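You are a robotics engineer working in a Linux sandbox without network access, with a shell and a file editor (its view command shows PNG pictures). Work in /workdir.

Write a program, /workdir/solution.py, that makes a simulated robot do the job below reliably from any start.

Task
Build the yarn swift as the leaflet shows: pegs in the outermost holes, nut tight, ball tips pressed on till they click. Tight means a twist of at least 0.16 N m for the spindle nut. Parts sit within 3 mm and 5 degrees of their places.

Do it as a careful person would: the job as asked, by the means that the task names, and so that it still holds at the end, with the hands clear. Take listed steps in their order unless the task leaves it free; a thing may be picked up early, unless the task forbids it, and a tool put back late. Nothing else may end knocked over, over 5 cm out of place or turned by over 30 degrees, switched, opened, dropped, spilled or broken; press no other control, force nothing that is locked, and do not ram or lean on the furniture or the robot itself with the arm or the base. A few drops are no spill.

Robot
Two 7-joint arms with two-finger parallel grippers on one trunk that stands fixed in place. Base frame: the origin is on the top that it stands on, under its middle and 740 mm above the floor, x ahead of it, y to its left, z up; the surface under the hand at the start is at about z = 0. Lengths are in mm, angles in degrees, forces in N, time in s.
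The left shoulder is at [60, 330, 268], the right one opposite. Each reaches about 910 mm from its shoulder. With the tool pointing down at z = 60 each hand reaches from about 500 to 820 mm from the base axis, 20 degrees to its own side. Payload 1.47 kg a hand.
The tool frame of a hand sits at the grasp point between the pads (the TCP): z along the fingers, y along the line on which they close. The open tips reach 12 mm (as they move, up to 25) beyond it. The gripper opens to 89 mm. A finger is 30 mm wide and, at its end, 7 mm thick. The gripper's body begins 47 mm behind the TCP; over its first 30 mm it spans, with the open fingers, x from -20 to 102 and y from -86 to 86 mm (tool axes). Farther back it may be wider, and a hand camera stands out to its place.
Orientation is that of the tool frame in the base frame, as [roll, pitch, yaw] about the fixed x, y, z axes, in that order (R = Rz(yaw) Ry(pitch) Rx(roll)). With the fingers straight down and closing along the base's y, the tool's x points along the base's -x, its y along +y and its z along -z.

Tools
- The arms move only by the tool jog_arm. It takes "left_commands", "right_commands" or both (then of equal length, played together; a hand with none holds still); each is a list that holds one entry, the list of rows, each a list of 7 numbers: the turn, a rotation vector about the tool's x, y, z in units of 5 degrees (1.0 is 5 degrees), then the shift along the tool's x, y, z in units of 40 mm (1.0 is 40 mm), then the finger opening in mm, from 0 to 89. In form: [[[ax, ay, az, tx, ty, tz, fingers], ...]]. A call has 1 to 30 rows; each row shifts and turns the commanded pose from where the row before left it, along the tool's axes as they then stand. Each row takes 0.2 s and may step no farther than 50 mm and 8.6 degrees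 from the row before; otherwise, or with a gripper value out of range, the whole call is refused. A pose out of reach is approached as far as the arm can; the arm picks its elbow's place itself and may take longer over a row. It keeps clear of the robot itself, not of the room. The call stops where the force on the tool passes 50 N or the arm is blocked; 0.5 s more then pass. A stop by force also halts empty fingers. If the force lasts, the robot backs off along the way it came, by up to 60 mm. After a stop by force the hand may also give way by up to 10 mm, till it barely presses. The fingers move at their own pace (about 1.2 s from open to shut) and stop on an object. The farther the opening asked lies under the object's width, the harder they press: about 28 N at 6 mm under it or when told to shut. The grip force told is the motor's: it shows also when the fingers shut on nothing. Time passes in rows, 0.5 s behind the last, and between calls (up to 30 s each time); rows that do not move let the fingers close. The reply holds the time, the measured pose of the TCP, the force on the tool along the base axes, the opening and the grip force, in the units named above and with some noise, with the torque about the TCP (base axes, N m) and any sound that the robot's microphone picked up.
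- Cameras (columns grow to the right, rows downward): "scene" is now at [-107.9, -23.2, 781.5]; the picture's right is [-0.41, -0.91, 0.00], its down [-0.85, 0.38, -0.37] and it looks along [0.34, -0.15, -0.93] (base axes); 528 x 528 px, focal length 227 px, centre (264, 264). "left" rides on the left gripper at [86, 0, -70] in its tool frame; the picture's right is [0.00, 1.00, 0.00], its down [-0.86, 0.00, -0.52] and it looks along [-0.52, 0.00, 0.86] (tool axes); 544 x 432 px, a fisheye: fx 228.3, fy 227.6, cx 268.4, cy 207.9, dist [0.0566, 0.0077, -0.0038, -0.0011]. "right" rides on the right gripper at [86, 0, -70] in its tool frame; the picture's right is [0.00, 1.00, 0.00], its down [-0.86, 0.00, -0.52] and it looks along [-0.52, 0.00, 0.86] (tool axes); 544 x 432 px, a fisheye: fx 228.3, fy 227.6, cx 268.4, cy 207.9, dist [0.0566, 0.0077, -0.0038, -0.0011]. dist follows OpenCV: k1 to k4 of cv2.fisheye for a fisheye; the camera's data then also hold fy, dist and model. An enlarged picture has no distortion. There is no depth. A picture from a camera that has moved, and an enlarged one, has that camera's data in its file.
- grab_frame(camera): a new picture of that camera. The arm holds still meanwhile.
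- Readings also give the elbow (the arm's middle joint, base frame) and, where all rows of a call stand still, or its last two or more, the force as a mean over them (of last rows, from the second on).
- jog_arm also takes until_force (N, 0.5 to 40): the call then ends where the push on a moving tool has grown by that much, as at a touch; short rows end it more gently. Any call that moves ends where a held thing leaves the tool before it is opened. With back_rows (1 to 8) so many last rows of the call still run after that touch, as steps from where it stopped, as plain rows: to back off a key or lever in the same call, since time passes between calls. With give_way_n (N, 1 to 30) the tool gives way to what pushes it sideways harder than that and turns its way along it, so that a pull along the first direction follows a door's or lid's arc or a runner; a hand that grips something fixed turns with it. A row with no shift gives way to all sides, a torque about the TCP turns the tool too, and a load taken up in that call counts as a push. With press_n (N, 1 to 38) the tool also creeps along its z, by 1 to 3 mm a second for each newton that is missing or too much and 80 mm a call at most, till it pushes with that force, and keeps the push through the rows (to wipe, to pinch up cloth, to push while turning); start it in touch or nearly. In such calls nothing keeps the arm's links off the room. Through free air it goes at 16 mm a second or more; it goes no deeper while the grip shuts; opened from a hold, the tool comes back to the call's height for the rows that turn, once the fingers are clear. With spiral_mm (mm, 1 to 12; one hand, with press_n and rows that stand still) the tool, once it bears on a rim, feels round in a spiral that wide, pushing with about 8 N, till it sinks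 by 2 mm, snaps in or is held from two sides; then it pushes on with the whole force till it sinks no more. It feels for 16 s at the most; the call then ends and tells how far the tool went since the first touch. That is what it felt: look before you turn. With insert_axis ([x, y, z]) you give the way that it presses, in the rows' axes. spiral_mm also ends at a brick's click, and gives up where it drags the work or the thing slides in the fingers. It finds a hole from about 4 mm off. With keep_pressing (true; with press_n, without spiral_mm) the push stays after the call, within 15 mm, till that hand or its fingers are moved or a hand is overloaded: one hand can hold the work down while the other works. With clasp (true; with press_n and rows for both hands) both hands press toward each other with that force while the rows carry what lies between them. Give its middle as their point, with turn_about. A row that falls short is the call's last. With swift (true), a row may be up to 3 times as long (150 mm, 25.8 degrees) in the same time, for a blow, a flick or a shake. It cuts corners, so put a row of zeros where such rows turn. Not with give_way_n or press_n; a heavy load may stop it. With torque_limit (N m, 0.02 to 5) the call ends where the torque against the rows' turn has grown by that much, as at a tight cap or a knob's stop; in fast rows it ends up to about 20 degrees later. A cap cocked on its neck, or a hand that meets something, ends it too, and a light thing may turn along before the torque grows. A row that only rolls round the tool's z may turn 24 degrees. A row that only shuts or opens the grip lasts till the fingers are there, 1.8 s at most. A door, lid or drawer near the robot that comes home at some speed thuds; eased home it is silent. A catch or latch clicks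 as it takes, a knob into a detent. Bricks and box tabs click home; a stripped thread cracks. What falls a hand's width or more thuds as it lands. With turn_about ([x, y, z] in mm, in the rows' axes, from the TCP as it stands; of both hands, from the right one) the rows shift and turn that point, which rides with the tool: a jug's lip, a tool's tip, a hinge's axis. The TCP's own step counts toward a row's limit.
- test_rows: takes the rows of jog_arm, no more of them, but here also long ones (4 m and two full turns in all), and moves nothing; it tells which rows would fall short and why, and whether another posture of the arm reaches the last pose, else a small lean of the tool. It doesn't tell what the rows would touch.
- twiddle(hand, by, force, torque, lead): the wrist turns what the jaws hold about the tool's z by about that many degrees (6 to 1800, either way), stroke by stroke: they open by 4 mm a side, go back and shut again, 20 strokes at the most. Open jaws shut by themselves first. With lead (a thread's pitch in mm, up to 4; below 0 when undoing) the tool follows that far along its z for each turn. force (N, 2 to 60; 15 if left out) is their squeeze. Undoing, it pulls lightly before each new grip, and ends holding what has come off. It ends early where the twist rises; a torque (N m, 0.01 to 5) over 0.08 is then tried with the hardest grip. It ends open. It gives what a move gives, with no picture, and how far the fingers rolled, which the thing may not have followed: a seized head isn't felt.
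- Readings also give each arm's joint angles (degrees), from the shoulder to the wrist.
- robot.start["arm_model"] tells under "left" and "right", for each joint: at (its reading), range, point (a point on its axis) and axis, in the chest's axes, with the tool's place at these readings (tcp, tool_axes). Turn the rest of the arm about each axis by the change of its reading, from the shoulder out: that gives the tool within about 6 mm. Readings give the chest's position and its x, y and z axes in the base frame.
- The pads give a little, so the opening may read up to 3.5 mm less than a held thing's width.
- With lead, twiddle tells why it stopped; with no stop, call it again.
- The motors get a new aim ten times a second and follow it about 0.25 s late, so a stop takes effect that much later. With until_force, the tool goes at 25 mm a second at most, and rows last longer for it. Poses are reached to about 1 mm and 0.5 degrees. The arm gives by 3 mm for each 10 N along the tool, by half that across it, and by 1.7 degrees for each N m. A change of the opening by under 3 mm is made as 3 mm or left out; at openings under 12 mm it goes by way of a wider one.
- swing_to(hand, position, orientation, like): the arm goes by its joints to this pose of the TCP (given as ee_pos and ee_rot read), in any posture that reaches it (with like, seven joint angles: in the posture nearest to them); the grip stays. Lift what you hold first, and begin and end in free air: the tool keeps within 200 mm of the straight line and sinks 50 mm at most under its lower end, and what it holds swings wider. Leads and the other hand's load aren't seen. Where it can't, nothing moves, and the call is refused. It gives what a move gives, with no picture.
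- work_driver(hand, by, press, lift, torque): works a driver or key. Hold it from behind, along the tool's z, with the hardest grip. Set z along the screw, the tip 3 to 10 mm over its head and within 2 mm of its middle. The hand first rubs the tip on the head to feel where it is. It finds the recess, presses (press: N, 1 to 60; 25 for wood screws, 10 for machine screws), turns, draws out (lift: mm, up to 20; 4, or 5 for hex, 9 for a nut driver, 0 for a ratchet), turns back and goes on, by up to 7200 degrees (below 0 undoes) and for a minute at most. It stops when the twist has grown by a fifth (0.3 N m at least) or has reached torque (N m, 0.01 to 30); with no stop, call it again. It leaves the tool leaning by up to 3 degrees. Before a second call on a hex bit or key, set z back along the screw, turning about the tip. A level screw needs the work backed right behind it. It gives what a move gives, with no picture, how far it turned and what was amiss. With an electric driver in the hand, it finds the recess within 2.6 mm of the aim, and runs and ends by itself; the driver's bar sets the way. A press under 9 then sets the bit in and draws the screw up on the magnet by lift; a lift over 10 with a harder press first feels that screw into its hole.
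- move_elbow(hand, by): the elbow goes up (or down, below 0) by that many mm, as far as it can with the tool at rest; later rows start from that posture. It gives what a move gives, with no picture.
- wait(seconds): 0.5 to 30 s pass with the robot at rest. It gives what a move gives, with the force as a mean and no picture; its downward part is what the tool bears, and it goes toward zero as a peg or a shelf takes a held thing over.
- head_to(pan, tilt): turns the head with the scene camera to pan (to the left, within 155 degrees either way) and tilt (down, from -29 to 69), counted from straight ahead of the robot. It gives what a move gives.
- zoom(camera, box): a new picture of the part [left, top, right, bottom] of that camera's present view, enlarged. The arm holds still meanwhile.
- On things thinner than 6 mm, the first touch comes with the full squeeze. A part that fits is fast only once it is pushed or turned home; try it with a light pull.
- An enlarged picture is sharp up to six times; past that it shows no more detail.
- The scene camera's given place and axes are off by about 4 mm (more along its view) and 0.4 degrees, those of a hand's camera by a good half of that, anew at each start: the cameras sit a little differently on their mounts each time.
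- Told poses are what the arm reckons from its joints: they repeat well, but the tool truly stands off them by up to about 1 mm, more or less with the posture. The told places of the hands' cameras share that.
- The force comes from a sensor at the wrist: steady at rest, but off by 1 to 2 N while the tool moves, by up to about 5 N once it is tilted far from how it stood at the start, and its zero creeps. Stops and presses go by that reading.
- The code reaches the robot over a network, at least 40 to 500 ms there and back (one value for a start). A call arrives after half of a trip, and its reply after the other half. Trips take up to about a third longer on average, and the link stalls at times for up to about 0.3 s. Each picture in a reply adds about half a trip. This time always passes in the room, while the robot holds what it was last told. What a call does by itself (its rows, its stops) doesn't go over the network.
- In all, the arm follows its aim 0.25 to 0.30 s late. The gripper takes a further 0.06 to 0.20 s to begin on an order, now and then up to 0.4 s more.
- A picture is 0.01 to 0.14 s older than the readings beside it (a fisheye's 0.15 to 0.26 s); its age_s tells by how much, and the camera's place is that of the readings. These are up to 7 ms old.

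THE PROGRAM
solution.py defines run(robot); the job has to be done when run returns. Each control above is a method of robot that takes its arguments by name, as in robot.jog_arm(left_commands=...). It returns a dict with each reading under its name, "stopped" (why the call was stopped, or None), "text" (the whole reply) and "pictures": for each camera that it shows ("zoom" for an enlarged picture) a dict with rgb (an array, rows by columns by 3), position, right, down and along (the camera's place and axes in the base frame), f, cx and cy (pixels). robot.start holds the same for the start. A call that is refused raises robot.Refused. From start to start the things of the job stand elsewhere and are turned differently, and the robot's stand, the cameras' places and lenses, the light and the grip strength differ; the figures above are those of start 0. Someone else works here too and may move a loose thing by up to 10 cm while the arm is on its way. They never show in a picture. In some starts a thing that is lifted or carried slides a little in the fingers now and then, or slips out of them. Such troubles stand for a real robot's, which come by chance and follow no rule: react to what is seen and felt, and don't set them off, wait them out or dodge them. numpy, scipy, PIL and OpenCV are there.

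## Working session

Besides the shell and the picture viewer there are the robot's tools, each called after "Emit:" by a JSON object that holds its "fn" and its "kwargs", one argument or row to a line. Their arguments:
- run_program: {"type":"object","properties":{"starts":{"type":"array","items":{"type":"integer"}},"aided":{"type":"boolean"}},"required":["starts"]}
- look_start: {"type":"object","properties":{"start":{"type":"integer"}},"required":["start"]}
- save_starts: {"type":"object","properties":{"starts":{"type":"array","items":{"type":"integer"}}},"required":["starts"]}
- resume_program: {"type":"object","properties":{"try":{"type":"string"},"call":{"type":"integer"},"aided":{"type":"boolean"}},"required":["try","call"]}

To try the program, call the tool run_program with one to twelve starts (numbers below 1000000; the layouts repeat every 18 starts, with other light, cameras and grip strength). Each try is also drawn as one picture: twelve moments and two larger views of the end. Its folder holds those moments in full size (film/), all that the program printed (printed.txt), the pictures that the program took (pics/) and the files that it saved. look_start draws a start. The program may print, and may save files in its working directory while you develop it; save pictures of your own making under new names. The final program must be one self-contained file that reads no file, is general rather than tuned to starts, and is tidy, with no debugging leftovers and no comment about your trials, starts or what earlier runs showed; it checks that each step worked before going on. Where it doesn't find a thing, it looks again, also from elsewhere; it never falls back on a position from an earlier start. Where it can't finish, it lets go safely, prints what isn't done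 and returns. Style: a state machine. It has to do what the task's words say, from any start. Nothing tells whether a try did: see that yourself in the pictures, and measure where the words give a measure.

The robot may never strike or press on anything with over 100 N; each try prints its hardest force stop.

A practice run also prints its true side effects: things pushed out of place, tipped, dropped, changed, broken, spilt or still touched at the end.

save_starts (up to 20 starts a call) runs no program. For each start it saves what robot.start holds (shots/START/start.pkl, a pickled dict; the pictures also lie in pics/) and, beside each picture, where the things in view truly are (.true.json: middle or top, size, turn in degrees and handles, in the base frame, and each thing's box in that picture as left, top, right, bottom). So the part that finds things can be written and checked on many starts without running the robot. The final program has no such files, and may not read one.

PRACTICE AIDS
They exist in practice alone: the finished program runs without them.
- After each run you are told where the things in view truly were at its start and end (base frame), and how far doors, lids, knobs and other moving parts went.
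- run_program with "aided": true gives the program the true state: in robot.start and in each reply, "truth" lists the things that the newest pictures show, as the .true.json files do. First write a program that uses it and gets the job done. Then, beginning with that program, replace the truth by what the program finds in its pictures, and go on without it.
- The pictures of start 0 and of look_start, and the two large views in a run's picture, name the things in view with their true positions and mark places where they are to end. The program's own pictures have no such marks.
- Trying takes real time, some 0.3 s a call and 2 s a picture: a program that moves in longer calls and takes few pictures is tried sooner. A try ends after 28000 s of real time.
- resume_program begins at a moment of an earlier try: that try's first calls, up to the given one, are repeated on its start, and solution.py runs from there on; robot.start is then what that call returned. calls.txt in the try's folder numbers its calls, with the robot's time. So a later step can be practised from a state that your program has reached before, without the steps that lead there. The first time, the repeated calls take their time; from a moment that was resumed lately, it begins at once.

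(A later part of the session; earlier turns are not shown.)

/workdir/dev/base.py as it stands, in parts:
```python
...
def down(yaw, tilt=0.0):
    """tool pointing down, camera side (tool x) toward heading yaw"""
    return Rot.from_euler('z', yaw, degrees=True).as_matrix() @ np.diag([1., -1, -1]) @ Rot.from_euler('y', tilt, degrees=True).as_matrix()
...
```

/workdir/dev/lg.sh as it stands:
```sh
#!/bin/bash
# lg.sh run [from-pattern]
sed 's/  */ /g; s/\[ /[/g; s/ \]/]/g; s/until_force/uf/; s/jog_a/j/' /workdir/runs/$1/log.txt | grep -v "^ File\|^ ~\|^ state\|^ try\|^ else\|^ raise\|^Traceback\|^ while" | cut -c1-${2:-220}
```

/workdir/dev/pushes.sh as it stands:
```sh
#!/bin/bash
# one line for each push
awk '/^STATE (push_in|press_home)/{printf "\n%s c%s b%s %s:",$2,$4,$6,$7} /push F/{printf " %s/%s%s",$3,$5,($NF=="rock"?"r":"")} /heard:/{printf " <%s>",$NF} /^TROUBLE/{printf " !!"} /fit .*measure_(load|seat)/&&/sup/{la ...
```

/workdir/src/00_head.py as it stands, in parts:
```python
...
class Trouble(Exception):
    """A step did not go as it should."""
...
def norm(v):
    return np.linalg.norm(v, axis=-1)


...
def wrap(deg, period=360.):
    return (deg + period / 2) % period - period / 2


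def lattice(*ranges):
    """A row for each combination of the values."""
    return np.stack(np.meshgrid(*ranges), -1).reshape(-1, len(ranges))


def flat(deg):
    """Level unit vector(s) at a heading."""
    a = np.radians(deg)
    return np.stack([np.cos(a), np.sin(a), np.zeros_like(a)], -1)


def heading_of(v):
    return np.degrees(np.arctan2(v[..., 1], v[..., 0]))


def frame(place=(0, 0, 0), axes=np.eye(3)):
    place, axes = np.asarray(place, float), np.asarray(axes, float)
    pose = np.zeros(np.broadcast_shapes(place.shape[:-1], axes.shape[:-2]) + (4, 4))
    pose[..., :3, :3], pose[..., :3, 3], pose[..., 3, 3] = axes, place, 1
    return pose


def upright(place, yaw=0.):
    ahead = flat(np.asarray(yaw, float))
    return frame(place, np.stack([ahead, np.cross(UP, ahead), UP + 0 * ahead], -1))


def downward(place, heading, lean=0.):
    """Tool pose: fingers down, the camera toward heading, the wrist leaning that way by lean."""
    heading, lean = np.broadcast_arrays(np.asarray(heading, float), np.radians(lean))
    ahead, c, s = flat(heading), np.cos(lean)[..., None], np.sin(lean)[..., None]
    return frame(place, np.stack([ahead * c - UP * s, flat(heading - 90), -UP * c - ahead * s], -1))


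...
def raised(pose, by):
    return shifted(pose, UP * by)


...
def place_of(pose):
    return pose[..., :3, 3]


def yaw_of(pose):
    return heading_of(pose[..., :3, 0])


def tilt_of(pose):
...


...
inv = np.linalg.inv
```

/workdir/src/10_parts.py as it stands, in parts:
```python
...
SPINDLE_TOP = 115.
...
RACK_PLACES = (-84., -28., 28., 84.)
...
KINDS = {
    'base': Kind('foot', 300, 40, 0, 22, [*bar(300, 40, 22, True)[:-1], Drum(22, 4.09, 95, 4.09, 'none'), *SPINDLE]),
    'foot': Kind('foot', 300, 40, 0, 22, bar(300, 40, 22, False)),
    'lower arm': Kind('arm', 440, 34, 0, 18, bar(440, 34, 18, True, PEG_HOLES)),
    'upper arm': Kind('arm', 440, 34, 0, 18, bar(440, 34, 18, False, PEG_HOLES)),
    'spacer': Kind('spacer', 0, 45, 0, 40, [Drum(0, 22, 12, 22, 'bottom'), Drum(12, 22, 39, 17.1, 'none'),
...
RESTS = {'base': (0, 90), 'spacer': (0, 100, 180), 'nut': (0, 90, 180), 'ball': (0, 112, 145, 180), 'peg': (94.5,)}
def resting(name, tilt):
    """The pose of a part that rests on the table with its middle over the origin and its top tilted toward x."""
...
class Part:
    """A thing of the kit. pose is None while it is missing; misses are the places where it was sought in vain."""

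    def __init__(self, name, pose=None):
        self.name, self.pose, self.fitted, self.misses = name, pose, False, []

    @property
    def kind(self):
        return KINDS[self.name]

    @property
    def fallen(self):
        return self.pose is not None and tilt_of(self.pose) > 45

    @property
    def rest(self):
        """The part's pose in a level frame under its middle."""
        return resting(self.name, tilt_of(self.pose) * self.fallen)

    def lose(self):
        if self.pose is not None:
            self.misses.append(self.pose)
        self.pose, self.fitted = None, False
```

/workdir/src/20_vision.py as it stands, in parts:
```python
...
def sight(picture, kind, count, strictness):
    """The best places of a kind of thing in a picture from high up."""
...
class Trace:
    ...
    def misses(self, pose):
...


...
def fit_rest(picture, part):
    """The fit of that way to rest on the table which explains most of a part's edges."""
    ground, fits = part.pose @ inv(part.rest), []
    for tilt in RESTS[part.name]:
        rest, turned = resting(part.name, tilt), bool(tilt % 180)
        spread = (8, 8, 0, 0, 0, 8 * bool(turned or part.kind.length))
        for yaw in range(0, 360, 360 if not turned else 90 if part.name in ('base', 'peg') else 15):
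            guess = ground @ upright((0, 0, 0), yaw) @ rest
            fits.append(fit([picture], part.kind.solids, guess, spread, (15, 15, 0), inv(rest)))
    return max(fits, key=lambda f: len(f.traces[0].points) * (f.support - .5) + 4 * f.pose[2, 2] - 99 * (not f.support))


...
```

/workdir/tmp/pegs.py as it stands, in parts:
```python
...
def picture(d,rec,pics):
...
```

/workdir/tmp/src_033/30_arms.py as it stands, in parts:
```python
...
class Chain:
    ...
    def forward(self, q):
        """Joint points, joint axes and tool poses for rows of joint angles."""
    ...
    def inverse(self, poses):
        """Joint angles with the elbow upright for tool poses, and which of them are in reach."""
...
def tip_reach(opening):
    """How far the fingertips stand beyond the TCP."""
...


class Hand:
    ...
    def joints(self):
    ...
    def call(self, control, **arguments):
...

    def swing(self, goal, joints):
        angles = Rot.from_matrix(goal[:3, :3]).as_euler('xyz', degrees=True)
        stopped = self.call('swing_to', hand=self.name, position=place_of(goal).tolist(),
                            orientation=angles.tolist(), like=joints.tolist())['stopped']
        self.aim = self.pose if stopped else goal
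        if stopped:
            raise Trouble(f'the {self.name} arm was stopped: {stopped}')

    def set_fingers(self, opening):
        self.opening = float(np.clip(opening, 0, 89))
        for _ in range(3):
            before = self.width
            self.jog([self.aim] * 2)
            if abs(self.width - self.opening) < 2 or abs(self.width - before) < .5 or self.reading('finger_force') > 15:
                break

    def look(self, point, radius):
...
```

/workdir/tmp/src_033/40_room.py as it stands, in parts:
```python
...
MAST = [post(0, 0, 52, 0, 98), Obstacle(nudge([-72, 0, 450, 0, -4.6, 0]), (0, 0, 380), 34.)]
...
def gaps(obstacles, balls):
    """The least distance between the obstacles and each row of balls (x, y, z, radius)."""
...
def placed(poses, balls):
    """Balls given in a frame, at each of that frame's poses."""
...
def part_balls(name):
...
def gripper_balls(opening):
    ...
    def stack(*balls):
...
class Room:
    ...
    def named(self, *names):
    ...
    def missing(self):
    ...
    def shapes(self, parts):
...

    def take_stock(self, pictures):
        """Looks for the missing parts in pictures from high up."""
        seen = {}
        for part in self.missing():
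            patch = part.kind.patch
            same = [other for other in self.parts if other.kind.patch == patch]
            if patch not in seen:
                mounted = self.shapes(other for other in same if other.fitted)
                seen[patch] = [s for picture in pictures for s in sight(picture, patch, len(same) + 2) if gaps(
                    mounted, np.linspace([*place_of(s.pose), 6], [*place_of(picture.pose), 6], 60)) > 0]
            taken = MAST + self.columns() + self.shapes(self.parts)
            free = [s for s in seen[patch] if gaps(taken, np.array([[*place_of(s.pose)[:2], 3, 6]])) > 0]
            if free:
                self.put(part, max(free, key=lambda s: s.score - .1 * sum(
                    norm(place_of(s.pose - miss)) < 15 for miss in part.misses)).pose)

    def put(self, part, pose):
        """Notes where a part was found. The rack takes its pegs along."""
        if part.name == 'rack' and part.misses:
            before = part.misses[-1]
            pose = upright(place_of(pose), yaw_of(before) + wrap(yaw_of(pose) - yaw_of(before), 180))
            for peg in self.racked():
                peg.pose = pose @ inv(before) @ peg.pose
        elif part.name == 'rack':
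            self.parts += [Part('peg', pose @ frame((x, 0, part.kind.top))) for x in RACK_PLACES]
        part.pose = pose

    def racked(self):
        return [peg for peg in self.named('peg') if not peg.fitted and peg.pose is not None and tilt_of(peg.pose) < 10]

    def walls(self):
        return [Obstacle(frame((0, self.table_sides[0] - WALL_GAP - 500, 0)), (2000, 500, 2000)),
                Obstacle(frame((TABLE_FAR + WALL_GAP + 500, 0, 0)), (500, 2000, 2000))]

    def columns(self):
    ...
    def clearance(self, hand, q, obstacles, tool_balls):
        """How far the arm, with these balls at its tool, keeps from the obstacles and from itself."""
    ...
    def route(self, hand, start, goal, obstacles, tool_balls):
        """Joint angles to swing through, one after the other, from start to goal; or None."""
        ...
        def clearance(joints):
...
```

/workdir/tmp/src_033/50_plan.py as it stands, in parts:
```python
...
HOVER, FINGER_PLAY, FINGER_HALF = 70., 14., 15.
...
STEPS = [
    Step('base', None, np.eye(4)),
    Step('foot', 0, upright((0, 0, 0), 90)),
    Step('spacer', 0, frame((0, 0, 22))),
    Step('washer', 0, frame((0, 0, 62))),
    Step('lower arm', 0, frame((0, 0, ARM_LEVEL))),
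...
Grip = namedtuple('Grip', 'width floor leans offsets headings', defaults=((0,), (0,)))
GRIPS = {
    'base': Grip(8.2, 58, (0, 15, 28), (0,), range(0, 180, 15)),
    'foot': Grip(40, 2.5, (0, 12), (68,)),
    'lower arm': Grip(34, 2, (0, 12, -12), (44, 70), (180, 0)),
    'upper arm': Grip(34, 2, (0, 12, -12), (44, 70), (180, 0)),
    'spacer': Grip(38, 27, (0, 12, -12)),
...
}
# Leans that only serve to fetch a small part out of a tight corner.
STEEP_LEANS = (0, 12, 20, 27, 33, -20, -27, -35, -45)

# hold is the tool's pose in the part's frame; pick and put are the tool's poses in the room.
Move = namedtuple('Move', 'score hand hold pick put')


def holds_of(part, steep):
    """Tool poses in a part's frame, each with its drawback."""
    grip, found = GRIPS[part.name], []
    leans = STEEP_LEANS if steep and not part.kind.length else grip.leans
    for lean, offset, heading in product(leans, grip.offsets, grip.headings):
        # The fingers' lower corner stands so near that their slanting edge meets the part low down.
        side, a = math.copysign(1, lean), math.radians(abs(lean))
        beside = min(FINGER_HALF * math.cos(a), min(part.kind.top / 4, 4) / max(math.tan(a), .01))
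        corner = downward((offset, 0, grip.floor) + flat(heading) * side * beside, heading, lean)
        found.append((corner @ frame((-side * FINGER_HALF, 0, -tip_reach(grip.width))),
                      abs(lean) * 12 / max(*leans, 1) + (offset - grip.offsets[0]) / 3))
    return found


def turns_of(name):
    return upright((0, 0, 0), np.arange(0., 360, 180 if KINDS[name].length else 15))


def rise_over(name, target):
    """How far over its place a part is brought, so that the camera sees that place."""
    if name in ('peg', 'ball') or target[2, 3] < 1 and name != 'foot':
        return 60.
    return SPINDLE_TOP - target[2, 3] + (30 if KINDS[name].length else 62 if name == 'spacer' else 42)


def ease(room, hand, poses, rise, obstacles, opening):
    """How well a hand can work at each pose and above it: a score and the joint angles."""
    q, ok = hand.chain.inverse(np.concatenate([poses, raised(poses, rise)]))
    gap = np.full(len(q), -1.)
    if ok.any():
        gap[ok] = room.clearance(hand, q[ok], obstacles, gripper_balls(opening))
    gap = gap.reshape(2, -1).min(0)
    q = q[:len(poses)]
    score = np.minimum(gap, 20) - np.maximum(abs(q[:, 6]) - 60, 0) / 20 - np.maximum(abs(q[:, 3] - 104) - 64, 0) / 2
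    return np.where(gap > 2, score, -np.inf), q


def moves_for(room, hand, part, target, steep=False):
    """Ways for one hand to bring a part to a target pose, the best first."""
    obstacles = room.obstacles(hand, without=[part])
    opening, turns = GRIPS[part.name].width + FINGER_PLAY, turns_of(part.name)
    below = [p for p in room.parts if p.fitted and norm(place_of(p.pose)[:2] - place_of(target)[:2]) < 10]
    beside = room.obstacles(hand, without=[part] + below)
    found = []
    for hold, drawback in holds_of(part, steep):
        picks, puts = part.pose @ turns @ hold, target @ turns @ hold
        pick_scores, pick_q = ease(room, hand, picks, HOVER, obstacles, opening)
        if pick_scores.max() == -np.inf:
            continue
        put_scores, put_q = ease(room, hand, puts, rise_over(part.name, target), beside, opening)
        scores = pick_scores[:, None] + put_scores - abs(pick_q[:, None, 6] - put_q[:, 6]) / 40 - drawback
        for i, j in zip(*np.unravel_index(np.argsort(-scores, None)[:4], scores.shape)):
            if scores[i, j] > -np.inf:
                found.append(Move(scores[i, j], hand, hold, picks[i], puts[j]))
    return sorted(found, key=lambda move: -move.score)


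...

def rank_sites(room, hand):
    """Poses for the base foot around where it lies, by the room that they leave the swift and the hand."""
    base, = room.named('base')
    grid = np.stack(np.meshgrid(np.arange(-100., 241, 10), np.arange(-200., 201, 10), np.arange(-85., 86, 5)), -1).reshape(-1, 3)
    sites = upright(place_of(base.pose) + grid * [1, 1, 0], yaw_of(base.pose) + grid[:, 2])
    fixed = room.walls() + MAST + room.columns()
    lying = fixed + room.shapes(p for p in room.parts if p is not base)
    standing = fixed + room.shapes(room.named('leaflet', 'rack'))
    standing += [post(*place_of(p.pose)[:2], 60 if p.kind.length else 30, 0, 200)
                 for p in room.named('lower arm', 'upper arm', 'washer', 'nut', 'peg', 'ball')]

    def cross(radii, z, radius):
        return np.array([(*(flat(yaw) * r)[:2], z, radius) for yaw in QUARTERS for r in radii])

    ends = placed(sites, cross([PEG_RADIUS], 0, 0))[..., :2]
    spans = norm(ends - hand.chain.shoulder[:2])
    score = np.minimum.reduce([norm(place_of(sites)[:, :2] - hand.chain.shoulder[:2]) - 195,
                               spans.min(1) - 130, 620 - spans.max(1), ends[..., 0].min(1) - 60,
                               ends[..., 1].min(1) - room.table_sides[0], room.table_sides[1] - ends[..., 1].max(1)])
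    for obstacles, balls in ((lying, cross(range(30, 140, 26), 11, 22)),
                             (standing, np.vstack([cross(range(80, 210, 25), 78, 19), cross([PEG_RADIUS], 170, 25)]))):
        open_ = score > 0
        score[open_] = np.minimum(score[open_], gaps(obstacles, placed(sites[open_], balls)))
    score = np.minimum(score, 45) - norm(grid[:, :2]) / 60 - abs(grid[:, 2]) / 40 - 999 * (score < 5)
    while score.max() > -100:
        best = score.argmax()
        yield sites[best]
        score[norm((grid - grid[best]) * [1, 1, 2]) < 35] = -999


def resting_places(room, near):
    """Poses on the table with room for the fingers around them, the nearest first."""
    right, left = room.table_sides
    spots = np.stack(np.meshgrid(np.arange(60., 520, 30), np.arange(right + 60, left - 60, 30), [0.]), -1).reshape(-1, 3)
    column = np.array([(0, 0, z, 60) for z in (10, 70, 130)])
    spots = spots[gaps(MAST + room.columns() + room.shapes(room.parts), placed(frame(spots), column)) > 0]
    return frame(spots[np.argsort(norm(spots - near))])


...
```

```bash
cd /workdir && grep -n "PEG_TOP, PEG_SHOULDER, PEG_STEM =" tmp/src_033/10_parts.py; for s in 19 20 24 30 31; do echo "== $s"; dev/pushes.sh 033_start$s | cut -c1-260; done
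```

```text
100:PEG_TOP, PEG_SHOULDER, PEG_STEM = 102., 90.5, 18.
== 19
 !! <one> !!
push_in c324 b8 peg: 0.4/14.4 2.5/10.8 4.1/9.5 5.1/8.0 4.6/6.1 4.5/5.6 4.7/4.2 4.7/3.2 4.9/1.6 4.7/-0.2
press_home c340 b8 peg: -0.3/4.2 1.0/0.5 2.7/-0.7 4.8/-1.5 6.6/-2.4 9.9/-2.5 12.6/-2.7 15.4/-2.9 18.4/-3.2
push_in c377 b9 peg: 1.7/14.7 5.3/13.0 6.9/11.4 8.0/10.9 8.4/9.8 9.6/9.1 10.3/8.5 10.5/8.1 11.4/7.2 11.8/6.1 11.9/5.2 11.9/4.6 12.2/3.1
press_home c396 b9 peg: 0.4/3.9 3.7/1.6 6.9/1.0 10.6/0.8 11.8/-2.3 13.1/-3.3 15.6/-3.9 18.1/-4.2
push_in c439 b10 peg: 1.3/15.4 2.7/10.8 3.7/9.3 4.3/7.1 4.8/6.6 4.8/4.6 4.7/3.3 4.4/2.1 4.6/1.0 4.5/-0.4
press_home c457 b10 peg: -0.1/4.4 1.0/0.7 2.9/-1.1 4.2/-2.3 6.2/-3.2 8.5/-3.8 11.6/-4.2 14.7/-4.2 16.5/-4.5 18.2/-4.6
push_in c498 b11 peg: 2.8/16.0 5.2/13.3 6.6/12.3 7.5/11.5 7.1/11.1r 7.8/10.5 8.9/9.8 9.7/9.4 10.3/8.7 11.3/7.9 11.9/6.8 11.6/6.1 11.8/5.3 11.7/4.4 11.8/3.0 11.7/2.3 11.5/1.1 11.8/0.3 12.2/-0.4
press_home c521 b11 peg: 0.2/4.2 1.6/0.3 3.2/-1.2 5.1/-1.9 7.5/-2.7 10.2/-3.3 13.2/-3.8 17.2/-4.1 18.7/-4.7
push_in c556 b12 ball: 0.3/12.0 1.4/9.0 2.5/8.5 3.5/7.1 4.2/6.8 5.0/6.4
press_home c570 b12 ball: 0.9/8.1 4.8/6.2 6.4/4.1 8.1/3.5 11.0/3.0 13.8/2.2 16.6/1.7 17.5/1.3 18.4/1.2 <snap> 14.9/-3.1r
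push_in c612 b13 ball: 0.0/11.9 1.7/7.9 2.8/7.2 3.2/6.6 4.0/5.9 4.1/4.2 4.5/4.1
press_home c625 b13 ball: 0.4/8.2 3.1/5.2 5.2/4.5 8.0/3.2 10.3/2.4 13.0/1.5 <snap> 12.9/-2.6
push_in c660 b14 ball: 0.4/12.6 1.5/9.4 2.6/8.2 2.9/7.0 3.3/6.2 4.2/6.1 4.9/5.4
press_home c675 b14 ball: 0.4/9.1 3.0/6.5 4.5/5.2 5.9/3.6 7.8/2.3 9.7/1.3 11.6/0.3 14.3/-0.3 <snap> 13.4/-4.3
push_in c715 b15 ball: 0.4/12.5 1.1/9.0 2.3/8.0 3.3/6.8 3.9/6.1 4.6/5.9
press_home c725 b15 ball: 0.6/9.3 3.0/6.6 5.3/5.2 7.4/4.0 8.6/1.9 11.7/1.1 13.6/-0.3 16.4/-0.5 18.2/-1.0 <snap> 14.8/-5.1r
== 20

push_in c257 b8 peg: 0.4/15.1 2.9/11.6 3.9/9.6 4.9/8.1 4.5/7.0 4.8/6.1 4.8/4.2 4.9/2.6 5.0/1.2 4.9/0.5 5.5/-0.7
press_home c274 b8 peg: 0.1/4.4 0.4/0.7 1.8/-0.7 4.5/-1.2 7.3/-1.6 9.8/-2.0 13.4/-2.0 16.5/-1.9 18.2/-2.3
push_in c314 b9 peg: 0.5/15.2 2.0/11.6 3.3/9.3 4.5/8.1 4.8/6.1 5.0/5.1 4.7/3.7 4.6/2.1 4.6/1.1 4.7/-0.5
press_home c328 b9 peg: 0.3/4.6 1.0/0.6 2.4/-1.1 4.2/-1.8 7.3/-2.0 11.1/-2.0 14.4/-2.3 18.2/-2.5
push_in c364 b10 peg: 1.0/14.9 2.2/10.8 3.7/8.7 4.2/6.3 3.8/4.7 3.9/2.9 3.9/1.2 3.8/-0.9
press_home c380 b10 peg: -0.3/4.0 0.3/0.4 1.9/-1.2 3.9/-2.6 6.2/-3.3 8.1/-3.8 10.9/-4.2 13.5/-4.7 15.8/-4.5 17.6/-4.7 19.4/-4.4
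push_in c422 b11 peg: 0.2/14.9 2.1/11.5 3.4/8.8 4.7/7.1 5.0/5.4 5.1/4.8 5.1/3.4 5.1/2.6 5.2/1.6 5.2/0.4 4.9/-1.0
press_home c437 b11 peg: 0.2/4.4 1.2/0.6 2.7/-1.2 4.8/-2.2 7.5/-2.8 10.2/-3.5 12.7/-4.1 16.4/-4.2 18.4/-4.9
push_in c474 b12 ball: 0.7/11.5 1.6/8.7 2.6/8.2 3.6/7.2 4.7/6.8
press_home c483 b12 ball: 0.8/7.8 3.6/6.4 5.2/4.3 7.2/3.7 9.5/3.0 11.8/2.0 13.8/1.2 <snap> 13.6/-2.8
push_in c521 b13 ball: 0.4/12.2 1.6/9.1 2.6/8.1 3.5/7.4 4.3/7.0 5.4/6.4
press_home c535 b13 ball: <thud> 0.0/8.3 0.0/3.7 -0.1/1.1 0.4/-1.3 0.2/-3.2 0.3/-6.0 0.1/-6.1r 0.2/-5.9r 1.1/-8.2 0.1/-8.5r !! !!
push_in c578 b13 ball: 0.9/12.6 2.8/10.1 4.5/10.0 4.3/9.3r 5.3/9.2 5.6/9.0r !!
push_in c598 b13 ball: 0.6/12.3 3.4/10.3 5.5/9.8 4.7/9.1r 4.4/9.1r 5.7/9.1 !!
push_in c638 b13 ball: 1.0/12.4 3.0/10.1 4.9/9.9 4.7/9.3r 4.1/9.1r 5.2/9.0 !!
push_in c656 b13 ball: 0.6/12.7 2.3/9.8 4.2/9.5 4.6/9.3r 4.7/9.4r !!
push_in c689 b13 ball: 0.3/12.3 3.3/9.4 4.8/8.9 4.6/8.5r 4.5/8.4r
press_home c698 b13 ball: <thud> -0.2/7.8 0.1/3.0 0.0/0.6 0.0/-2.6 -0.2/-4.8 0.4/-6.3 0.1/-6.9r 0.4/-6.4r 0.3/-6.7r !!
== 24

push_in c252 b8 peg: 0.4/15.4 4.7/13.8 7.0/13.6 6.8/13.2r 8.6/13.2 10.2/13.0 11.5/13.2r 12.3/12.8 11.7/12.1r 12.2/12.3 !!
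push_in c274 b8 peg: 0.5/15.1 3.4/12.9 6.0/12.5 7.5/12.1 7.6/11.9r 9.2/11.8 10.6/11.9 11.8/11.8r 12.9/11.7 13.0/11.5r !!
push_in c296 b8 peg: 0.4/15.5 3.5/13.1 6.2/12.3 8.0/12.2 7.7/11.8r 9.1/11.8 10.5/11.8 11.0/11.6r 12.7/11.7 12.6/11.5r !!
push_in c320 b8 peg: 0.3/14.5 3.7/12.6 6.3/12.2 8.0/11.9 8.1/11.8r 8.8/11.7 9.9/11.9 11.3/11.6 11.4/11.4r 12.0/11.5 12.6/11.1r !!
push_in c345 b8 peg: 0.6/14.5 2.7/11.7 4.0/10.0 5.6/9.0 5.6/8.6 6.1/7.8 6.8/7.0 7.0/6.5 8.4/5.6 8.9/4.8 9.9/4.2 10.3/3.2 9.8/1.9 9.7/1.3 10.0/-0.1
press_home c364 b8 peg: 0.5/4.5 2.7/1.8 5.6/1.2 7.6/0.8 9.7/-0.7 10.6/-3.1 13.0/-3.2 16.2/-3.5 17.9/-3.8 19.7/-3.8
push_in c404 b9 peg: 1.0/15.4 5.7/14.3 8.7/13.7 10.4/13.2r 10.5/13.0r 10.8/12.9 12.8/13.3 13.4/13.1r !!
push_in c422 b9 peg: 0.7/15.0 4.9/13.6 7.7/13.1 8.5/12.6r 9.6/12.5 11.1/12.5 11.6/12.2r 13.1/12.2 13.5/12.1r !!
push_in c445 b9 peg: 0.8/15.3 3.3/12.2 6.9/11.6 9.1/11.4 8.8/11.1r 10.4/10.9 11.8/10.9 13.3/10.8
press_home c457 b9 peg: <thud> 0.2/4.6 0.2/0.0 -0.1/-2.4 0.1/-4.8 0.2/-7.0 0.1/-7.3r 0.2/-7.5r 0.0/-7.5r !! !! !! !! !!
== 30
 !!
push_in c293 b8 peg: 0.9/14.5 3.4/12.2 4.7/10.5 5.3/9.3 5.7/8.3 6.0/7.9 6.2/7.3 6.4/6.0 6.0/4.8 5.8/4.5 6.0/3.8 6.1/2.4 6.1/1.6 6.3/1.0 6.1/-0.4
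press_home c316 b8 peg: 0.0/3.7 0.4/0.1 2.2/-1.3 5.2/-2.2 7.7/-2.8 10.8/-2.6 13.8/-3.1 16.8/-3.1 18.8/-3.2
push_in c356 b9 peg: 1.4/15.1 6.0/14.0 9.8/13.9 10.8/13.3r 10.9/13.1r 12.7/13.1 12.7/12.4r !!
push_in c375 b9 peg: 0.8/15.1 5.1/13.4 8.4/13.0 8.9/12.6r 10.3/12.4 10.7/12.0r 12.2/12.1 7.3/7.1r 6.9/7.1 9.5/6.2 10.8/5.2 11.0/4.1 11.6/3.3 11.8/2.5 11.7/1.3 12.4/0.8
press_home c395 b9 peg: 0.4/4.7 3.9/2.3 7.7/2.2 11.0/1.5 11.7/-1.3 13.6/-1.9 16.5/-2.2 18.6/-3.1
push_in c432 b10 peg: 3.6/16.6 6.7/14.3 8.3/13.5 6.7/12.4r 9.2/13.0 10.5/12.6 9.9/11.4r 11.4/11.7 13.0/11.8 12.4/10.9r
press_home c450 b10 peg: <thud> 0.1/3.8 0.1/-0.6 0.2/-3.6 0.1/-5.6 0.2/-7.9 0.1/-8.1r 0.2/-8.5r 0.3/-8.3r !!
press_home c473 b10 peg: 0.0/4.0 -0.2/-0.8 0.0/-3.1 0.2/-5.5 0.1/-8.3 -0.2/-8.4r 0.0/-7.6r -0.1/-7.9r !!
press_home c496 b10 peg: 0.1/3.5 0.2/-0.8 -0.2/-2.9 0.0/-5.5 -0.1/-8.5 0.0/-8.5r -0.2/-8.7r 0.0/-8.4r !!
press_home c519 b10 peg: 0.0/3.3 0.0/-1.3 0.1/-3.6 -0.1/-5.7 -0.1/-8.0 -0.1/-8.2r 0.0/-8.4r 0.2/-8.1r !! !! !! !!
== 31
 !!
push_in c315 b8 peg: 0.9/15.8 5.4/14.2 7.9/13.8 8.2/13.4r 9.1/13.5 10.5/13.2 10.6/13.0r 11.4/12.9 12.4/12.6 12.1/12.6r !!
push_in c337 b8 peg: 1.0/15.1 4.3/13.2 6.4/12.8 8.5/12.5 7.9/12.4r 9.6/12.5 10.9/12.4 11.4/12.0r 10.7/11.8 12.0/11.9 12.6/11.9r !!
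push_in c358 b8 peg: 0.3/15.0 4.4/13.3 6.8/12.9 9.0/12.4 9.5/12.3r 10.3/12.2 10.4/12.1r 10.5/12.2 11.5/12.2 13.7/12.1 13.9/12.0r !!
push_in c379 b8 peg: 0.8/15.1 4.1/13.4 7.2/12.7 7.9/12.4r 8.4/12.4 9.7/12.3 11.2/12.2 11.8/12.3r 12.8/12.0 13.2/11.8r !!
push_in c401 b8 peg: 0.6/15.5 4.5/13.4 7.1/12.9 8.1/12.7r 8.6/12.5 9.9/12.6 11.2/12.2 11.6/12.0r 12.4/11.9 12.2/11.9r !!
push_in c421 b8 peg: 0.9/15.4 3.9/13.1 7.7/12.9 8.1/12.2r 9.1/12.2 10.2/12.0 11.1/12.0r 11.7/12.1 12.4/12.0 12.7/11.8r !!
push_in c441 b8 peg: 0.3/15.1 4.1/13.3 6.9/12.9 9.0/12.5 9.4/12.0r 10.2/12.0 9.6/11.7r 11.0/11.8 12.2/11.6 12.6/11.8r !!
```

```bash
cd /workdir && for s in 19 22 34; do echo "== $s"; dev/lg.sh 033_start$s 170 | awk '/STATE screw_down/{p=1} /STATE check/{if(p){exit}} p' | head -24; done
```

```text
== 19
STATE screw_down call 296 built 7 nut
 297 501s twidd l {'by': 1800, 'force': 15, 'torque': 0.07, 'lead': 1.25} [278.5 327.6 128.3] [-179.4 -0.3 143.6] F [-0.5 0.8 -0.3] T [-12 -9 1] w 44.0 0.1 fingers rolled
 298 567s twidd l {'by': 1800, 'force': 15, 'torque': 0.07, 'lead': 1.25} [277.6 329.1 125.2] [179.6 -0.5 143.2] F [-0.7 0.5 0.] T [-8 -12 0] w 44.0 0.1 fingers rolled: 9
 299 592s twidd l {'by': 1800, 'force': 15, 'torque': 0.07, 'lead': 1.25} [277.7 328.6 124.2] [179.5 0.1 -130.1] F [-0.7 0.7 -0.2] T [-12 -13 0] w 44.0 0.1 fingers rolled
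STATE tighten call 299 built 7 nut
 300 593s j l 1 [277.8 328.1 126.3] [180. 0. -130.1] F [-0.5 0.8 -0.3] T [-12 -10 -1] w 44.0 0.0
 301 594s j l 2 [277.6 328.3 126.2] [179.9 0. -130.1] F [-1.4 1.5 -0.2] T [-9 -5 -1] w 28.8 27.3
 302 596s j l 2 [277.6 328.5 126.2] [179.9 0. -132.4] F [-1.6 1.8 -0.2] T [-12 -9 23] w 28.8 27.6
== 22
STATE screw_down call 225 built 7 nut
 226 441s twidd r {'by': 1800, 'force': 15, 'torque': 0.07, 'lead': 1.25} [271.5 -308.4 128.3] [-179.9 -0.1 168.7] F [0.3 0. -0.4] T [1 5 2] w 44.4 0.1 fingers rolled: 10
 227 505s twidd r {'by': 1800, 'force': 15, 'torque': 0.07, 'lead': 1.25} [272.2 -308. 124.] [-179.7 0.5 168.9] F [0. 0.1 -0.2] T [-3 0 1] w 44.4 0.2 fingers rolled: 900.
 228 530s twidd r {'by': 1800, 'force': 15, 'torque': 0.07, 'lead': 1.25} [272.6 -306.7 123.9] [-179.8 -0.1 -117.1] F [0.2 0.2 -0.3] T [-2 3 1] w 44.0 0.0 fingers rolled:
STATE tighten call 228 built 7 nut
 229 531s j r 2 [271.3 -308.2 125.6] [179.8 -0.1 -117.] F [0.4 0.3 -0.5] T [-4 7 2] w 44.0 0.1
 230 533s j r 2 [271.5 -308.3 125.8] [179.7 0. -117.] F [0.3 0.1 -0.2] T [-4 2 2] w 29.3 22.9
 231 534s j r 2 [271.5 -308.3 125.7] [179.7 0. -120.] F [0.6 0.2 -0.1] T [-6 3 21] w 29.3 23.1
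 232 536s j r 2 [271.4 -308.3 125.7] [179.7 0. -122.6] F [0.2 0.1 -0.3] T [-4 3 30] w 29.3 23.1
== 34
STATE screw_down call 243 built 7 nut
 244 437s twidd r {'by': 1800, 'force': 15, 'torque': 0.07, 'lead': 1.25} [276.8 -233.8 128.5] [179.9 0. 169.3] F [0.1 -0.3 0.1] T [6 4 2] w 44.8 0.1 fingers rolled: 1160
 245 505s twidd r {'by': 1800, 'force': 15, 'torque': 0.07, 'lead': 1.25} [277. -233. 125.4] [-179.5 0.4 178.9] F [0.1 -0.1 0.2] T [1 5 2] w 44.8 0.1 fingers rolled: 890.
 246 530s twidd r {'by': 1800, 'force': 15, 'torque': 0.07, 'lead': 1.25} [276.6 -233.5 124.6] [-179.5 -0.3 -100.4] F [0.3 -0.1 0.2] T [4 6 2] w 44.8 0.0 fingers rolled: 
STATE tighten call 246 built 7 nut
 247 531s j r 1 [276.3 -234.3 125.7] [180. -0.2 -100.4] F [0.1 0. 0.2] T [1 3 2] w 44.8 0.1
 248 532s j r 2 [276.4 -234.2 125.7] [180. -0.2 -100.4] F [0.7 -0.1 0.4] T [1 3 2] w 29.6 28.0
 249 534s j r 2 [276.3 -234.3 125.7] [-180. -0.2 -103.] F [0.1 0.4 0.2] T [1 6 10] w 29.6 28.2
 250 535s j r 2 [276.4 -234.1 125.5] [-179.9 -0.2 -106.] F [0.3 0.1 0.4] T [1 7 14] w 29.6 27.8
 251 536s j r 2 [275.9 -234.3 125.5] [-180. -0.1 -109.1] F [0.8 0.4 -2.2] T [1 6 4] w 29.3 27.8
 252 538s j r 2 [276.6 -234.3 125.5] [179.9 0.2 -112.2] F [0.3 0.1 -3.2] T [-3 6 6] w 29.3 28.5
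 253 539s j r 2 [276.1 -234.2 125.5] [179.9 0.2 -115.2] F [0.6 0.2 -3.5] T [-2 7 4] w 29.3 27.6
 254 540s j r 2 [276.6 -234.5 125.5] [179.8 0.2 -118.1] F [-0.1 0.5 -3.4] T [2 4 3] w 29.3 28.0
 255 541s j r 2 [276.7 -234. 125.5] [179.9 0.1 -121.2] F [0.2 0.1 -3.8] T [2 6 2] w 29.3 28.4
 256 542s j r 2 [276.3 -234.2 125.5] [179.9 0.1 -124.2] F [0.1 0.2 -3.6] T [4 5 6] w 29.3 28.2
 257 543s j r 2 [276.1 -234.2 125.5] [179.9 0.1 -127.3] F [0.3 0.2 -3.6] T [4 6 5] w 29.3 27.9
 258 544s j r 2 [276.1 -233.9 125.3] [179.9 0.1 -130.2] F [-0.1 -0.5 -2.9] T [-3 4 6] w 29.3 27.6
 259 545s j r 2 [276.6 -234.3 125.6] [179.9 0.1 -133.] F [0. 0.1 -3.5] T [3 4 6] w 29.3 27.7
 260 546s j r 2 [276.3 -234.3 125.6] [179.9 0.1 -136.] F [0.2 0.4 -3.5] T [0 8 6] w 29.3 28.2
 261 547s j r 2 [276.1 -234.6 125.6] [179.9 0. -139.2] F [0.4 0. -3.6] T [1 6 8] w 29.3 27.7
 262 548s j r 2 [276.1 -233.9 125.6] [179.9 0. -142.3] F [0.2 -0.1 -3.6] T [2 7 7] w 29.3 28.2
 263 550s j r 2 [276.6 -234.1 125.6] [179.9 0. -145.] F [0.3 -0.1 -3.7] T [0 6 7] w 29.3 27.7
 264 550s j r 2 [276.3 -234.1 125.6] [179.9 0. -148.1] F [0.1 0.1 -3.5] T [2 3 6] w 29.3 28.0
 265 552s j r 2 [276. -234.3 125.4] [179.9 0. -151.] F [0.2 0.2 -3.4] T [2 2 9] w 29.3 28.1
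```

```bash
cd /workdir && python3 - <<'EOF'
import re
def sub(path, old, new):
    s=open(path).read(); assert s.count(old)==1,(path,old[:60],s.count(old)); open(path,'w').write(s.replace(old,new))
def between(path,a,b,new):
    s=open(path).read(); i=s.index(a); j=s.index(b,i); open(path,'w').write(s[:i]+new+s[j:])

between('src/40_room.py','    def take_stock','    def walls','''    def take_stock(self, pictures):
        """Looks for the missing parts in pictures from high up; fainter signs count for one that was seen before."""
        seen = {}
        for part in self.missing():
            if part in self.racked():
                continue
            patches = [part.kind.patch] + ['tipped base'] * bool(part.name == 'base' and part.misses)
            same = [other for other in self.parts if other.kind.patch == patches[0]]
            if patches[0] not in seen:
                seen[patches[0]] = [(s, place_of(picture.pose)) for picture, patch in product(pictures, patches)
                                    for s in sight(picture, patch, len(same) + 2, .7 if part.misses else 1)]
            taken = MAST + self.columns() + self.shapes(self.parts)
            tall = self.shapes(other for other in same if other.fitted or other.name == 'peg')
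            free = [s for s, eye in seen[patches[0]] if gaps(taken, np.array([[*place_of(s.pose)[:2], 3, 6]])) > 0
                    and gaps(tall, np.linspace([*place_of(s.pose), 6], [*eye, 6], 60)) > 0]
            if free:
                part.find(max(free, key=lambda s: s.score - .1 * sum(
                    norm(place_of(s.pose - miss)) < 15 for miss in part.misses)).pose)
                self.fill_rack()

    def racked(self):
        """The pegs that have not left the rack."""
        return [peg for peg in self.named('peg') if not (peg.fitted or peg.misses)]

    def fill_rack(self):
        rack, = self.named('rack')
        for peg, x in zip(self.named('peg'), RACK_PLACES):
            if rack.pose is not None and peg in self.racked():
                peg.pose = rack.pose @ frame((x, 0, rack.kind.top))

''')
sub('src/10_parts.py','''        self.pose, self.fitted = None, False
''','''        self.pose, self.fitted = None, False

    def find(self, ground):
        """Notes where the part was sighted. The rack's ends look alike, so it has turned as little as it can."""
        if self.name == 'rack' and self.misses:
            before = yaw_of(self.misses[-1])
            ground = upright(place_of(ground), before + wrap(yaw_of(ground) - before, 180))
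        self.pose = ground @ resting(self.name, RESTS.get(self.name, (0,))[0])
''')
sub('src/20_vision.py','''    ground, fits = part.pose @ inv(part.rest), []
''','''    ground, fits = part.ground, []
''')
sub('src/10_parts.py','''    def lose(self):''','''    @property
    def ground(self):
        """That level frame, on the table."""
        level = self.pose @ inv(self.rest)
        return upright(place_of(level) * [1, 1, 0], yaw_of(level))

    def lose(self):''')
between('src/30_arms.py','    def swing(self','    def set_fingers','''    def swing(self, goal, joints):
        """Goes by the joints to a pose. Where the robot won't swing, the tool is led along the same way."""
        angles = Rot.from_matrix(goal[:3, :3]).as_euler('xyz', degrees=True)
        try:
            stopped = self.call('swing_to', hand=self.name, position=place_of(goal).tolist(),
                                orientation=angles.tolist(), like=joints.tolist())['stopped']
        except Trouble:
            way = np.linspace(self.joints, joints, 2 + int(abs(joints - self.joints).max() / 10))
            for pose in [*self.chain.forward(way)[2][1:-1], goal]:
                self.move(pose)
            return
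        self.aim = self.pose if stopped else goal
        if stopped:
            raise Trouble(f'the {self.name} arm was stopped: {stopped}')

''')

between('src/50_plan.py','# Leans that only serve','def ease(','''# Leans that only serve to fetch a small part out of a tight corner.
STEEP_LEANS = (0, 12, 20, 27, 33, -20, -27, -35, -45)
# The hand can lean this far either way at the table, so it rights a fallen part by up to their difference.
LEAST_LEAN, MOST_LEAN = -62, 33
FALLEN_LEANS = (LEAST_LEAN, -45, -20, 0, 20, MOST_LEAN)
FALLEN_OFFSETS = {'base': 34, 'peg': 6, 'ball': -2}

# hold is the tool's pose in the part's frame; pick and put are the tool's poses in the room.
Move = namedtuple('Move', 'score hand part width hold pick put')


def grip_of(part, steep):
    grip = GRIPS[part.name]
    if part.fallen:
        return Grip(44 if part.name == 'spacer' else grip.width, 1.5, FALLEN_LEANS,
                    (FALLEN_OFFSETS.get(part.name, 0),), (180,))
    return grip._replace(leans=STEEP_LEANS) if steep and not part.kind.length else grip


def holds_of(part, grip):
    """Tool poses in a part's frame, each with its drawback."""
    found, toll = [], .06 if part.fallen else 12 / max(*grip.leans, 1)
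    for lean, offset, heading in product(grip.leans, grip.offsets, grip.headings):
        # The fingers' lower corner stands so near that their slanting edge meets the part low down.
        side, a = math.copysign(1, lean), math.radians(abs(lean))
        beside = min(FINGER_HALF * math.cos(a), min(part.kind.top / 4, 4) / max(math.tan(a), .01))
        corner = downward((offset, 0, grip.floor) + flat(heading) * side * beside, heading, lean)
        found.append((inv(part.rest) @ corner @ frame((-side * FINGER_HALF, 0, -tip_reach(grip.width))),
                      abs(lean) * toll + (offset - grip.offsets[0]) / 3))
    return found


def spins(name, pose):
    """A part's pose at each heading that will do as well."""
    turns = upright((0, 0, 0), np.arange(0., 360, 180 if KINDS[name].length else 15))
    return frame(place_of(pose), turns[:, :3, :3] @ pose[:3, :3])


def alike(part):
    """The poses in which a part would lie just as it does."""
    return spins(part.name, part.pose) if abs(part.pose[2, 2]) > .99 else part.pose[None]


def needs_righting(part):
    return part.fallen and part.name not in ('base', 'peg')


def next_poses(part, target):
    """Where a part may go next: to the target or, if it has to be righted first, less tilted to where it lies."""
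    if not needs_righting(part):
        return spins(part.name, target)
    now = round(tilt_of(part.pose))
    least = now + LEAST_LEAN - MOST_LEAN
    tilt = min([rest for rest in RESTS[part.name] if least <= rest < now], default=least)
    return spins(part.name, part.ground @ resting(part.name, tilt))


def rise_over(name, target):
    """How far over its place a part is brought, so that the camera sees that place."""
    if name in ('peg', 'ball') or tilt_of(target) > 5 or target[2, 3] < 1 and name != 'foot':
        return 60.
    return SPINDLE_TOP - target[2, 3] + (30 if KINDS[name].length else 62 if name == 'spacer' else 42)


''')
between('src/50_plan.py','def moves_for(','def rank_sites','''def moves_for(room, hand, part, targets, steep=False):
    """Ways for one hand to bring a part to one of the target poses, which share one place."""
    grip, target = grip_of(part, steep), targets[0]
    obstacles, opening = room.obstacles(hand, without=[part]), grip.width + FINGER_PLAY
    below = [p for p in room.parts if p.fitted and norm(place_of(p.pose)[:2] - place_of(target)[:2]) < 10]
    beside = room.obstacles(hand, without=[part] + below)
    found = []
    for hold, drawback in holds_of(part, grip):
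        picks, puts = alike(part) @ hold, targets @ hold
        if not LEAST_LEAN - 1 < math.degrees(math.atan2(-puts[0, 2, 0], -puts[0, 2, 2])) < MOST_LEAN + 1:
            continue
        pick_scores, pick_q = ease(room, hand, picks, HOVER, obstacles, opening)
        if pick_scores.max() == -np.inf:
            continue
        put_scores, put_q = ease(room, hand, puts, rise_over(part.name, target), beside, opening)
        scores = pick_scores[:, None] + put_scores - abs(pick_q[:, None, 6] - put_q[:, 6]) / 40 - drawback
        for i, j in zip(*np.unravel_index(np.argsort(-scores, None)[:4], scores.shape)):
            if scores[i, j] > -np.inf:
                found.append(Move(scores[i, j], hand, part, grip.width, hold, picks[i], puts[j]))
    return found


def can_carry(room, move):
    """Whether a free way leads from where a part is lifted to where it is lowered."""
    hand, name, load_pose = move.hand, move.part.name, inv(move.hold)
    ends = np.stack([raised(move.pick, HOVER), raised(move.put, rise_over(name, move.put @ load_pose))])
    q = hand.chain.inverse(ends)[0]
    balls = np.vstack([gripper_balls(move.width), placed(load_pose, part_balls(name))])
    obstacles = room.obstacles(hand, without=[move.part])
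    return room.clearance(hand, q, obstacles, balls).min() > 1 and room.route(hand, *q, obstacles, balls) is not None


def best_of(room, moves):
    return next((move for move in sorted(moves, key=lambda move: -move.score)[:8] if can_carry(room, move)), None)


def moves_toward(room, hand, parts, target):
    return [move for part in parts for move in moves_for(room, hand, part, next_poses(part, target))]


''')
s=open('src/50_plan.py').read()
s=s[:s.index('def resting_places')]+'''def landings(room, worker, part, near):
    """The part as it would lie at free places of the table, with room for the fingers; the nearest first."""
    right, left = room.table_sides
    taken = MAST + room.columns() + room.shapes(other for other in room.parts if other is not part)
    spots = lattice(np.arange(60., 520, 30), np.arange(right + 60, left - 60, 30), [0.])
    spots = spots[gaps(taken, placed(frame(spots), np.array([(0, 0, z, 60) for z in (10, 70, 130)]))) > 0]
    for spot in spots[np.argsort(norm(spots - near))][:120:5]:
        for turn in (0, 45, -45, 90) if part.fallen or part.kind.length else (0,):
            pose = upright(spot, heading_of(worker.chain.shoulder - spot) + turn) @ part.rest
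            balls = placed(pose, part_balls(part.name))
            if gaps(taken, balls) > 15 and balls[:, 0].min() > 0 and np.all((right < balls[:, 1]) & (balls[:, 1] < left)):
                yield Part(part.name, pose)


def within_reach(room, worker, landing, target):
    return any(move.score > 10 for move in moves_toward(room, worker, [landing], target))


def best_relay(room, worker, parts, target):
    """A move that sets one of the parts down where the worker can take it."""
    for hand, part in product(sorted(room.hands, key=lambda h: h is not worker), parts):
        stock = copy(room)
        stock.parts = [other for other in room.parts if other is not part]
        for landing in landings(room, worker, part, (place_of(part.pose) + place_of(target)) / 2):
            moves = moves_for(room, hand, part, alike(landing), steep=True)
            move = moves and within_reach(stock, worker, landing, target) and best_of(room, moves)
            if move:
                return move
    return None


def rehearse(room, hand, site):
    """How many of the steps a hand can do with the base at a site."""
    room, built = copy(room), []
    room.parts = [copy(part) for part in room.parts]
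    for step in STEPS:
        target = site if step.on is None else built[step.on].pose @ step.place
        spare = [part for part in room.named(step.name) if not part.fitted]
        move = best_of(room, moves_toward(room, hand, spare, target))
        part = move.part if move else spare[0]
        part.pose, part.fitted, lay = target, True, copy(part)
        if not move and (part.kind.length and not lay.fallen or not any(
                within_reach(room, hand, landing, target) for landing in landings(room, hand, lay, place_of(site)))):
            break
        built.append(part)
    return len(built)
'''
s=s.replace("np.stack(np.meshgrid(np.arange(-100., 241, 10), np.arange(-200., 201, 10), np.arange(-85., 86, 5)), -1).reshape(-1, 3)","lattice(np.arange(-100., 241, 10), np.arange(-200., 201, 10), np.arange(-85., 86, 5))")
open('src/50_plan.py','w').write(s)
EOF
```

```text
(no output)
```

```bash
cd /workdir && grep -n "def " src/40_room.py src/50_plan.py | cut -c1-110; sed -n '/^def landings/,$p' src/50_plan.py
```

```text
src/40_room.py:13:def post(x, y, radius, bottom, top):
src/40_room.py:20:def obstacles_of(name, pose):
src/40_room.py:35:def gaps(obstacles, balls):
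src/40_room.py:47:def placed(poses, balls):
src/40_room.py:53:def part_balls(name):
src/40_room.py:62:def gripper_balls(opening):
src/40_room.py:71:def arm_balls(chain, q):
src/40_room.py:77:    def stack(*balls):
src/40_room.py:86:def shortest_way(chain, nodes, clearance, margin):
src/40_room.py:113:    def __init__(self, hands, table_sides):
src/40_room.py:117:    def named(self, *names):
src/40_room.py:120:    def missing(self):
src/40_room.py:123:    def shapes(self, parts):
src/40_room.py:126:    def take_stock(self, pictures):
src/40_room.py:146:    def racked(self):
src/40_room.py:150:    def fill_rack(self):
src/40_room.py:156:    def walls(self):
src/40_room.py:160:    def columns(self):
src/40_room.py:163:    def obstacles(self, hand, without=()):
src/40_room.py:173:    def clearance(self, hand, q, obstacles, tool_balls):
src/40_room.py:181:    def route(self, hand, start, goal, obstacles, tool_balls):
src/40_room.py:196:        def clearance(joints):
src/40_room.py:205:    def travel(self, hand, goal):
src/50_plan.py:51:def grip_of(part, steep):
src/50_plan.py:59:def holds_of(part, grip):
src/50_plan.py:72:def spins(name, pose):
src/50_plan.py:78:def alike(part):
src/50_plan.py:83:def needs_righting(part):
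src/50_plan.py:87:def next_poses(part, target):
src/50_plan.py:97:def rise_over(name, target):
src/50_plan.py:104:def ease(room, hand, poses, rise, obstacles, opening):
src/50_plan.py:116:def moves_for(room, hand, part, targets, steep=False):
src/50_plan.py:138:def can_carry(room, move):
src/50_plan.py:148:def best_of(room, moves):
src/50_plan.py:152:def moves_toward(room, hand, parts, target):
src/50_plan.py:156:def rank_sites(room, hand):
src/50_plan.py:167:    def cross(radii, z, radius):
src/50_plan.py:186:def landings(room, worker, part, near):
src/50_plan.py:200:def within_reach(room, worker, landing, target):
src/50_plan.py:204:def best_relay(room, worker, parts, target):
src/50_plan.py:217:def rehearse(room, hand, site):
def landings(room, worker, part, near):
    """The part as it would lie at free places of the table, with room for the fingers; the nearest first."""
    right, left = room.table_sides
    taken = MAST + room.columns() + room.shapes(other for other in room.parts if other is not part)
    spots = lattice(np.arange(60., 520, 30), np.arange(right + 60, left - 60, 30), [0.])
    spots = spots[gaps(taken, placed(frame(spots), np.array([(0, 0, z, 60) for z in (10, 70, 130)]))) > 0]
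    for spot in spots[np.argsort(norm(spots - near))][:120:5]:
        for turn in (0, 45, -45, 90) if part.fallen or part.kind.length else (0,):
            pose = upright(spot, heading_of(worker.chain.shoulder - spot) + turn) @ part.rest
            balls = placed(pose, part_balls(part.name))
            if gaps(taken, balls) > 15 and balls[:, 0].min() > 0 and np.all((right < balls[:, 1]) & (balls[:, 1] < left)):
                yield Part(part.name, pose)


def within_reach(room, worker, landing, target):
    return any(move.score > 10 for move in moves_toward(room, worker, [landing], target))


def best_relay(room, worker, parts, target):
    """A move that sets one of the parts down where the worker can take it."""
    for hand, part in product(sorted(room.hands, key=lambda h: h is not worker), parts):
        stock = copy(room)
        stock.parts = [other for other in room.parts if other is not part]
        for landing in landings(room, worker, part, (place_of(part.pose) + place_of(target)) / 2):
            moves = moves_for(room, hand, part, alike(landing), steep=True)
            move = moves and within_reach(stock, worker, landing, target) and best_of(room, moves)
            if move:
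                return move
    return None


def rehearse(room, hand, site):
    """How many of the steps a hand can do with the base at a site."""
    room, built = copy(room), []
    room.parts = [copy(part) for part in room.parts]
    for step in STEPS:
        target = site if step.on is None else built[step.on].pose @ step.place
        spare = [part for part in room.named(step.name) if not part.fitted]
        move = best_of(room, moves_toward(room, hand, spare, target))
        part = move.part if move else spare[0]
        part.pose, part.fitted, lay = target, True, copy(part)
        if not move and (part.kind.length and not lay.fallen or not any(
                within_reach(room, hand, landing, target) for landing in landings(room, hand, lay, place_of(site)))):
            break
        built.append(part)
    return len(built)
```

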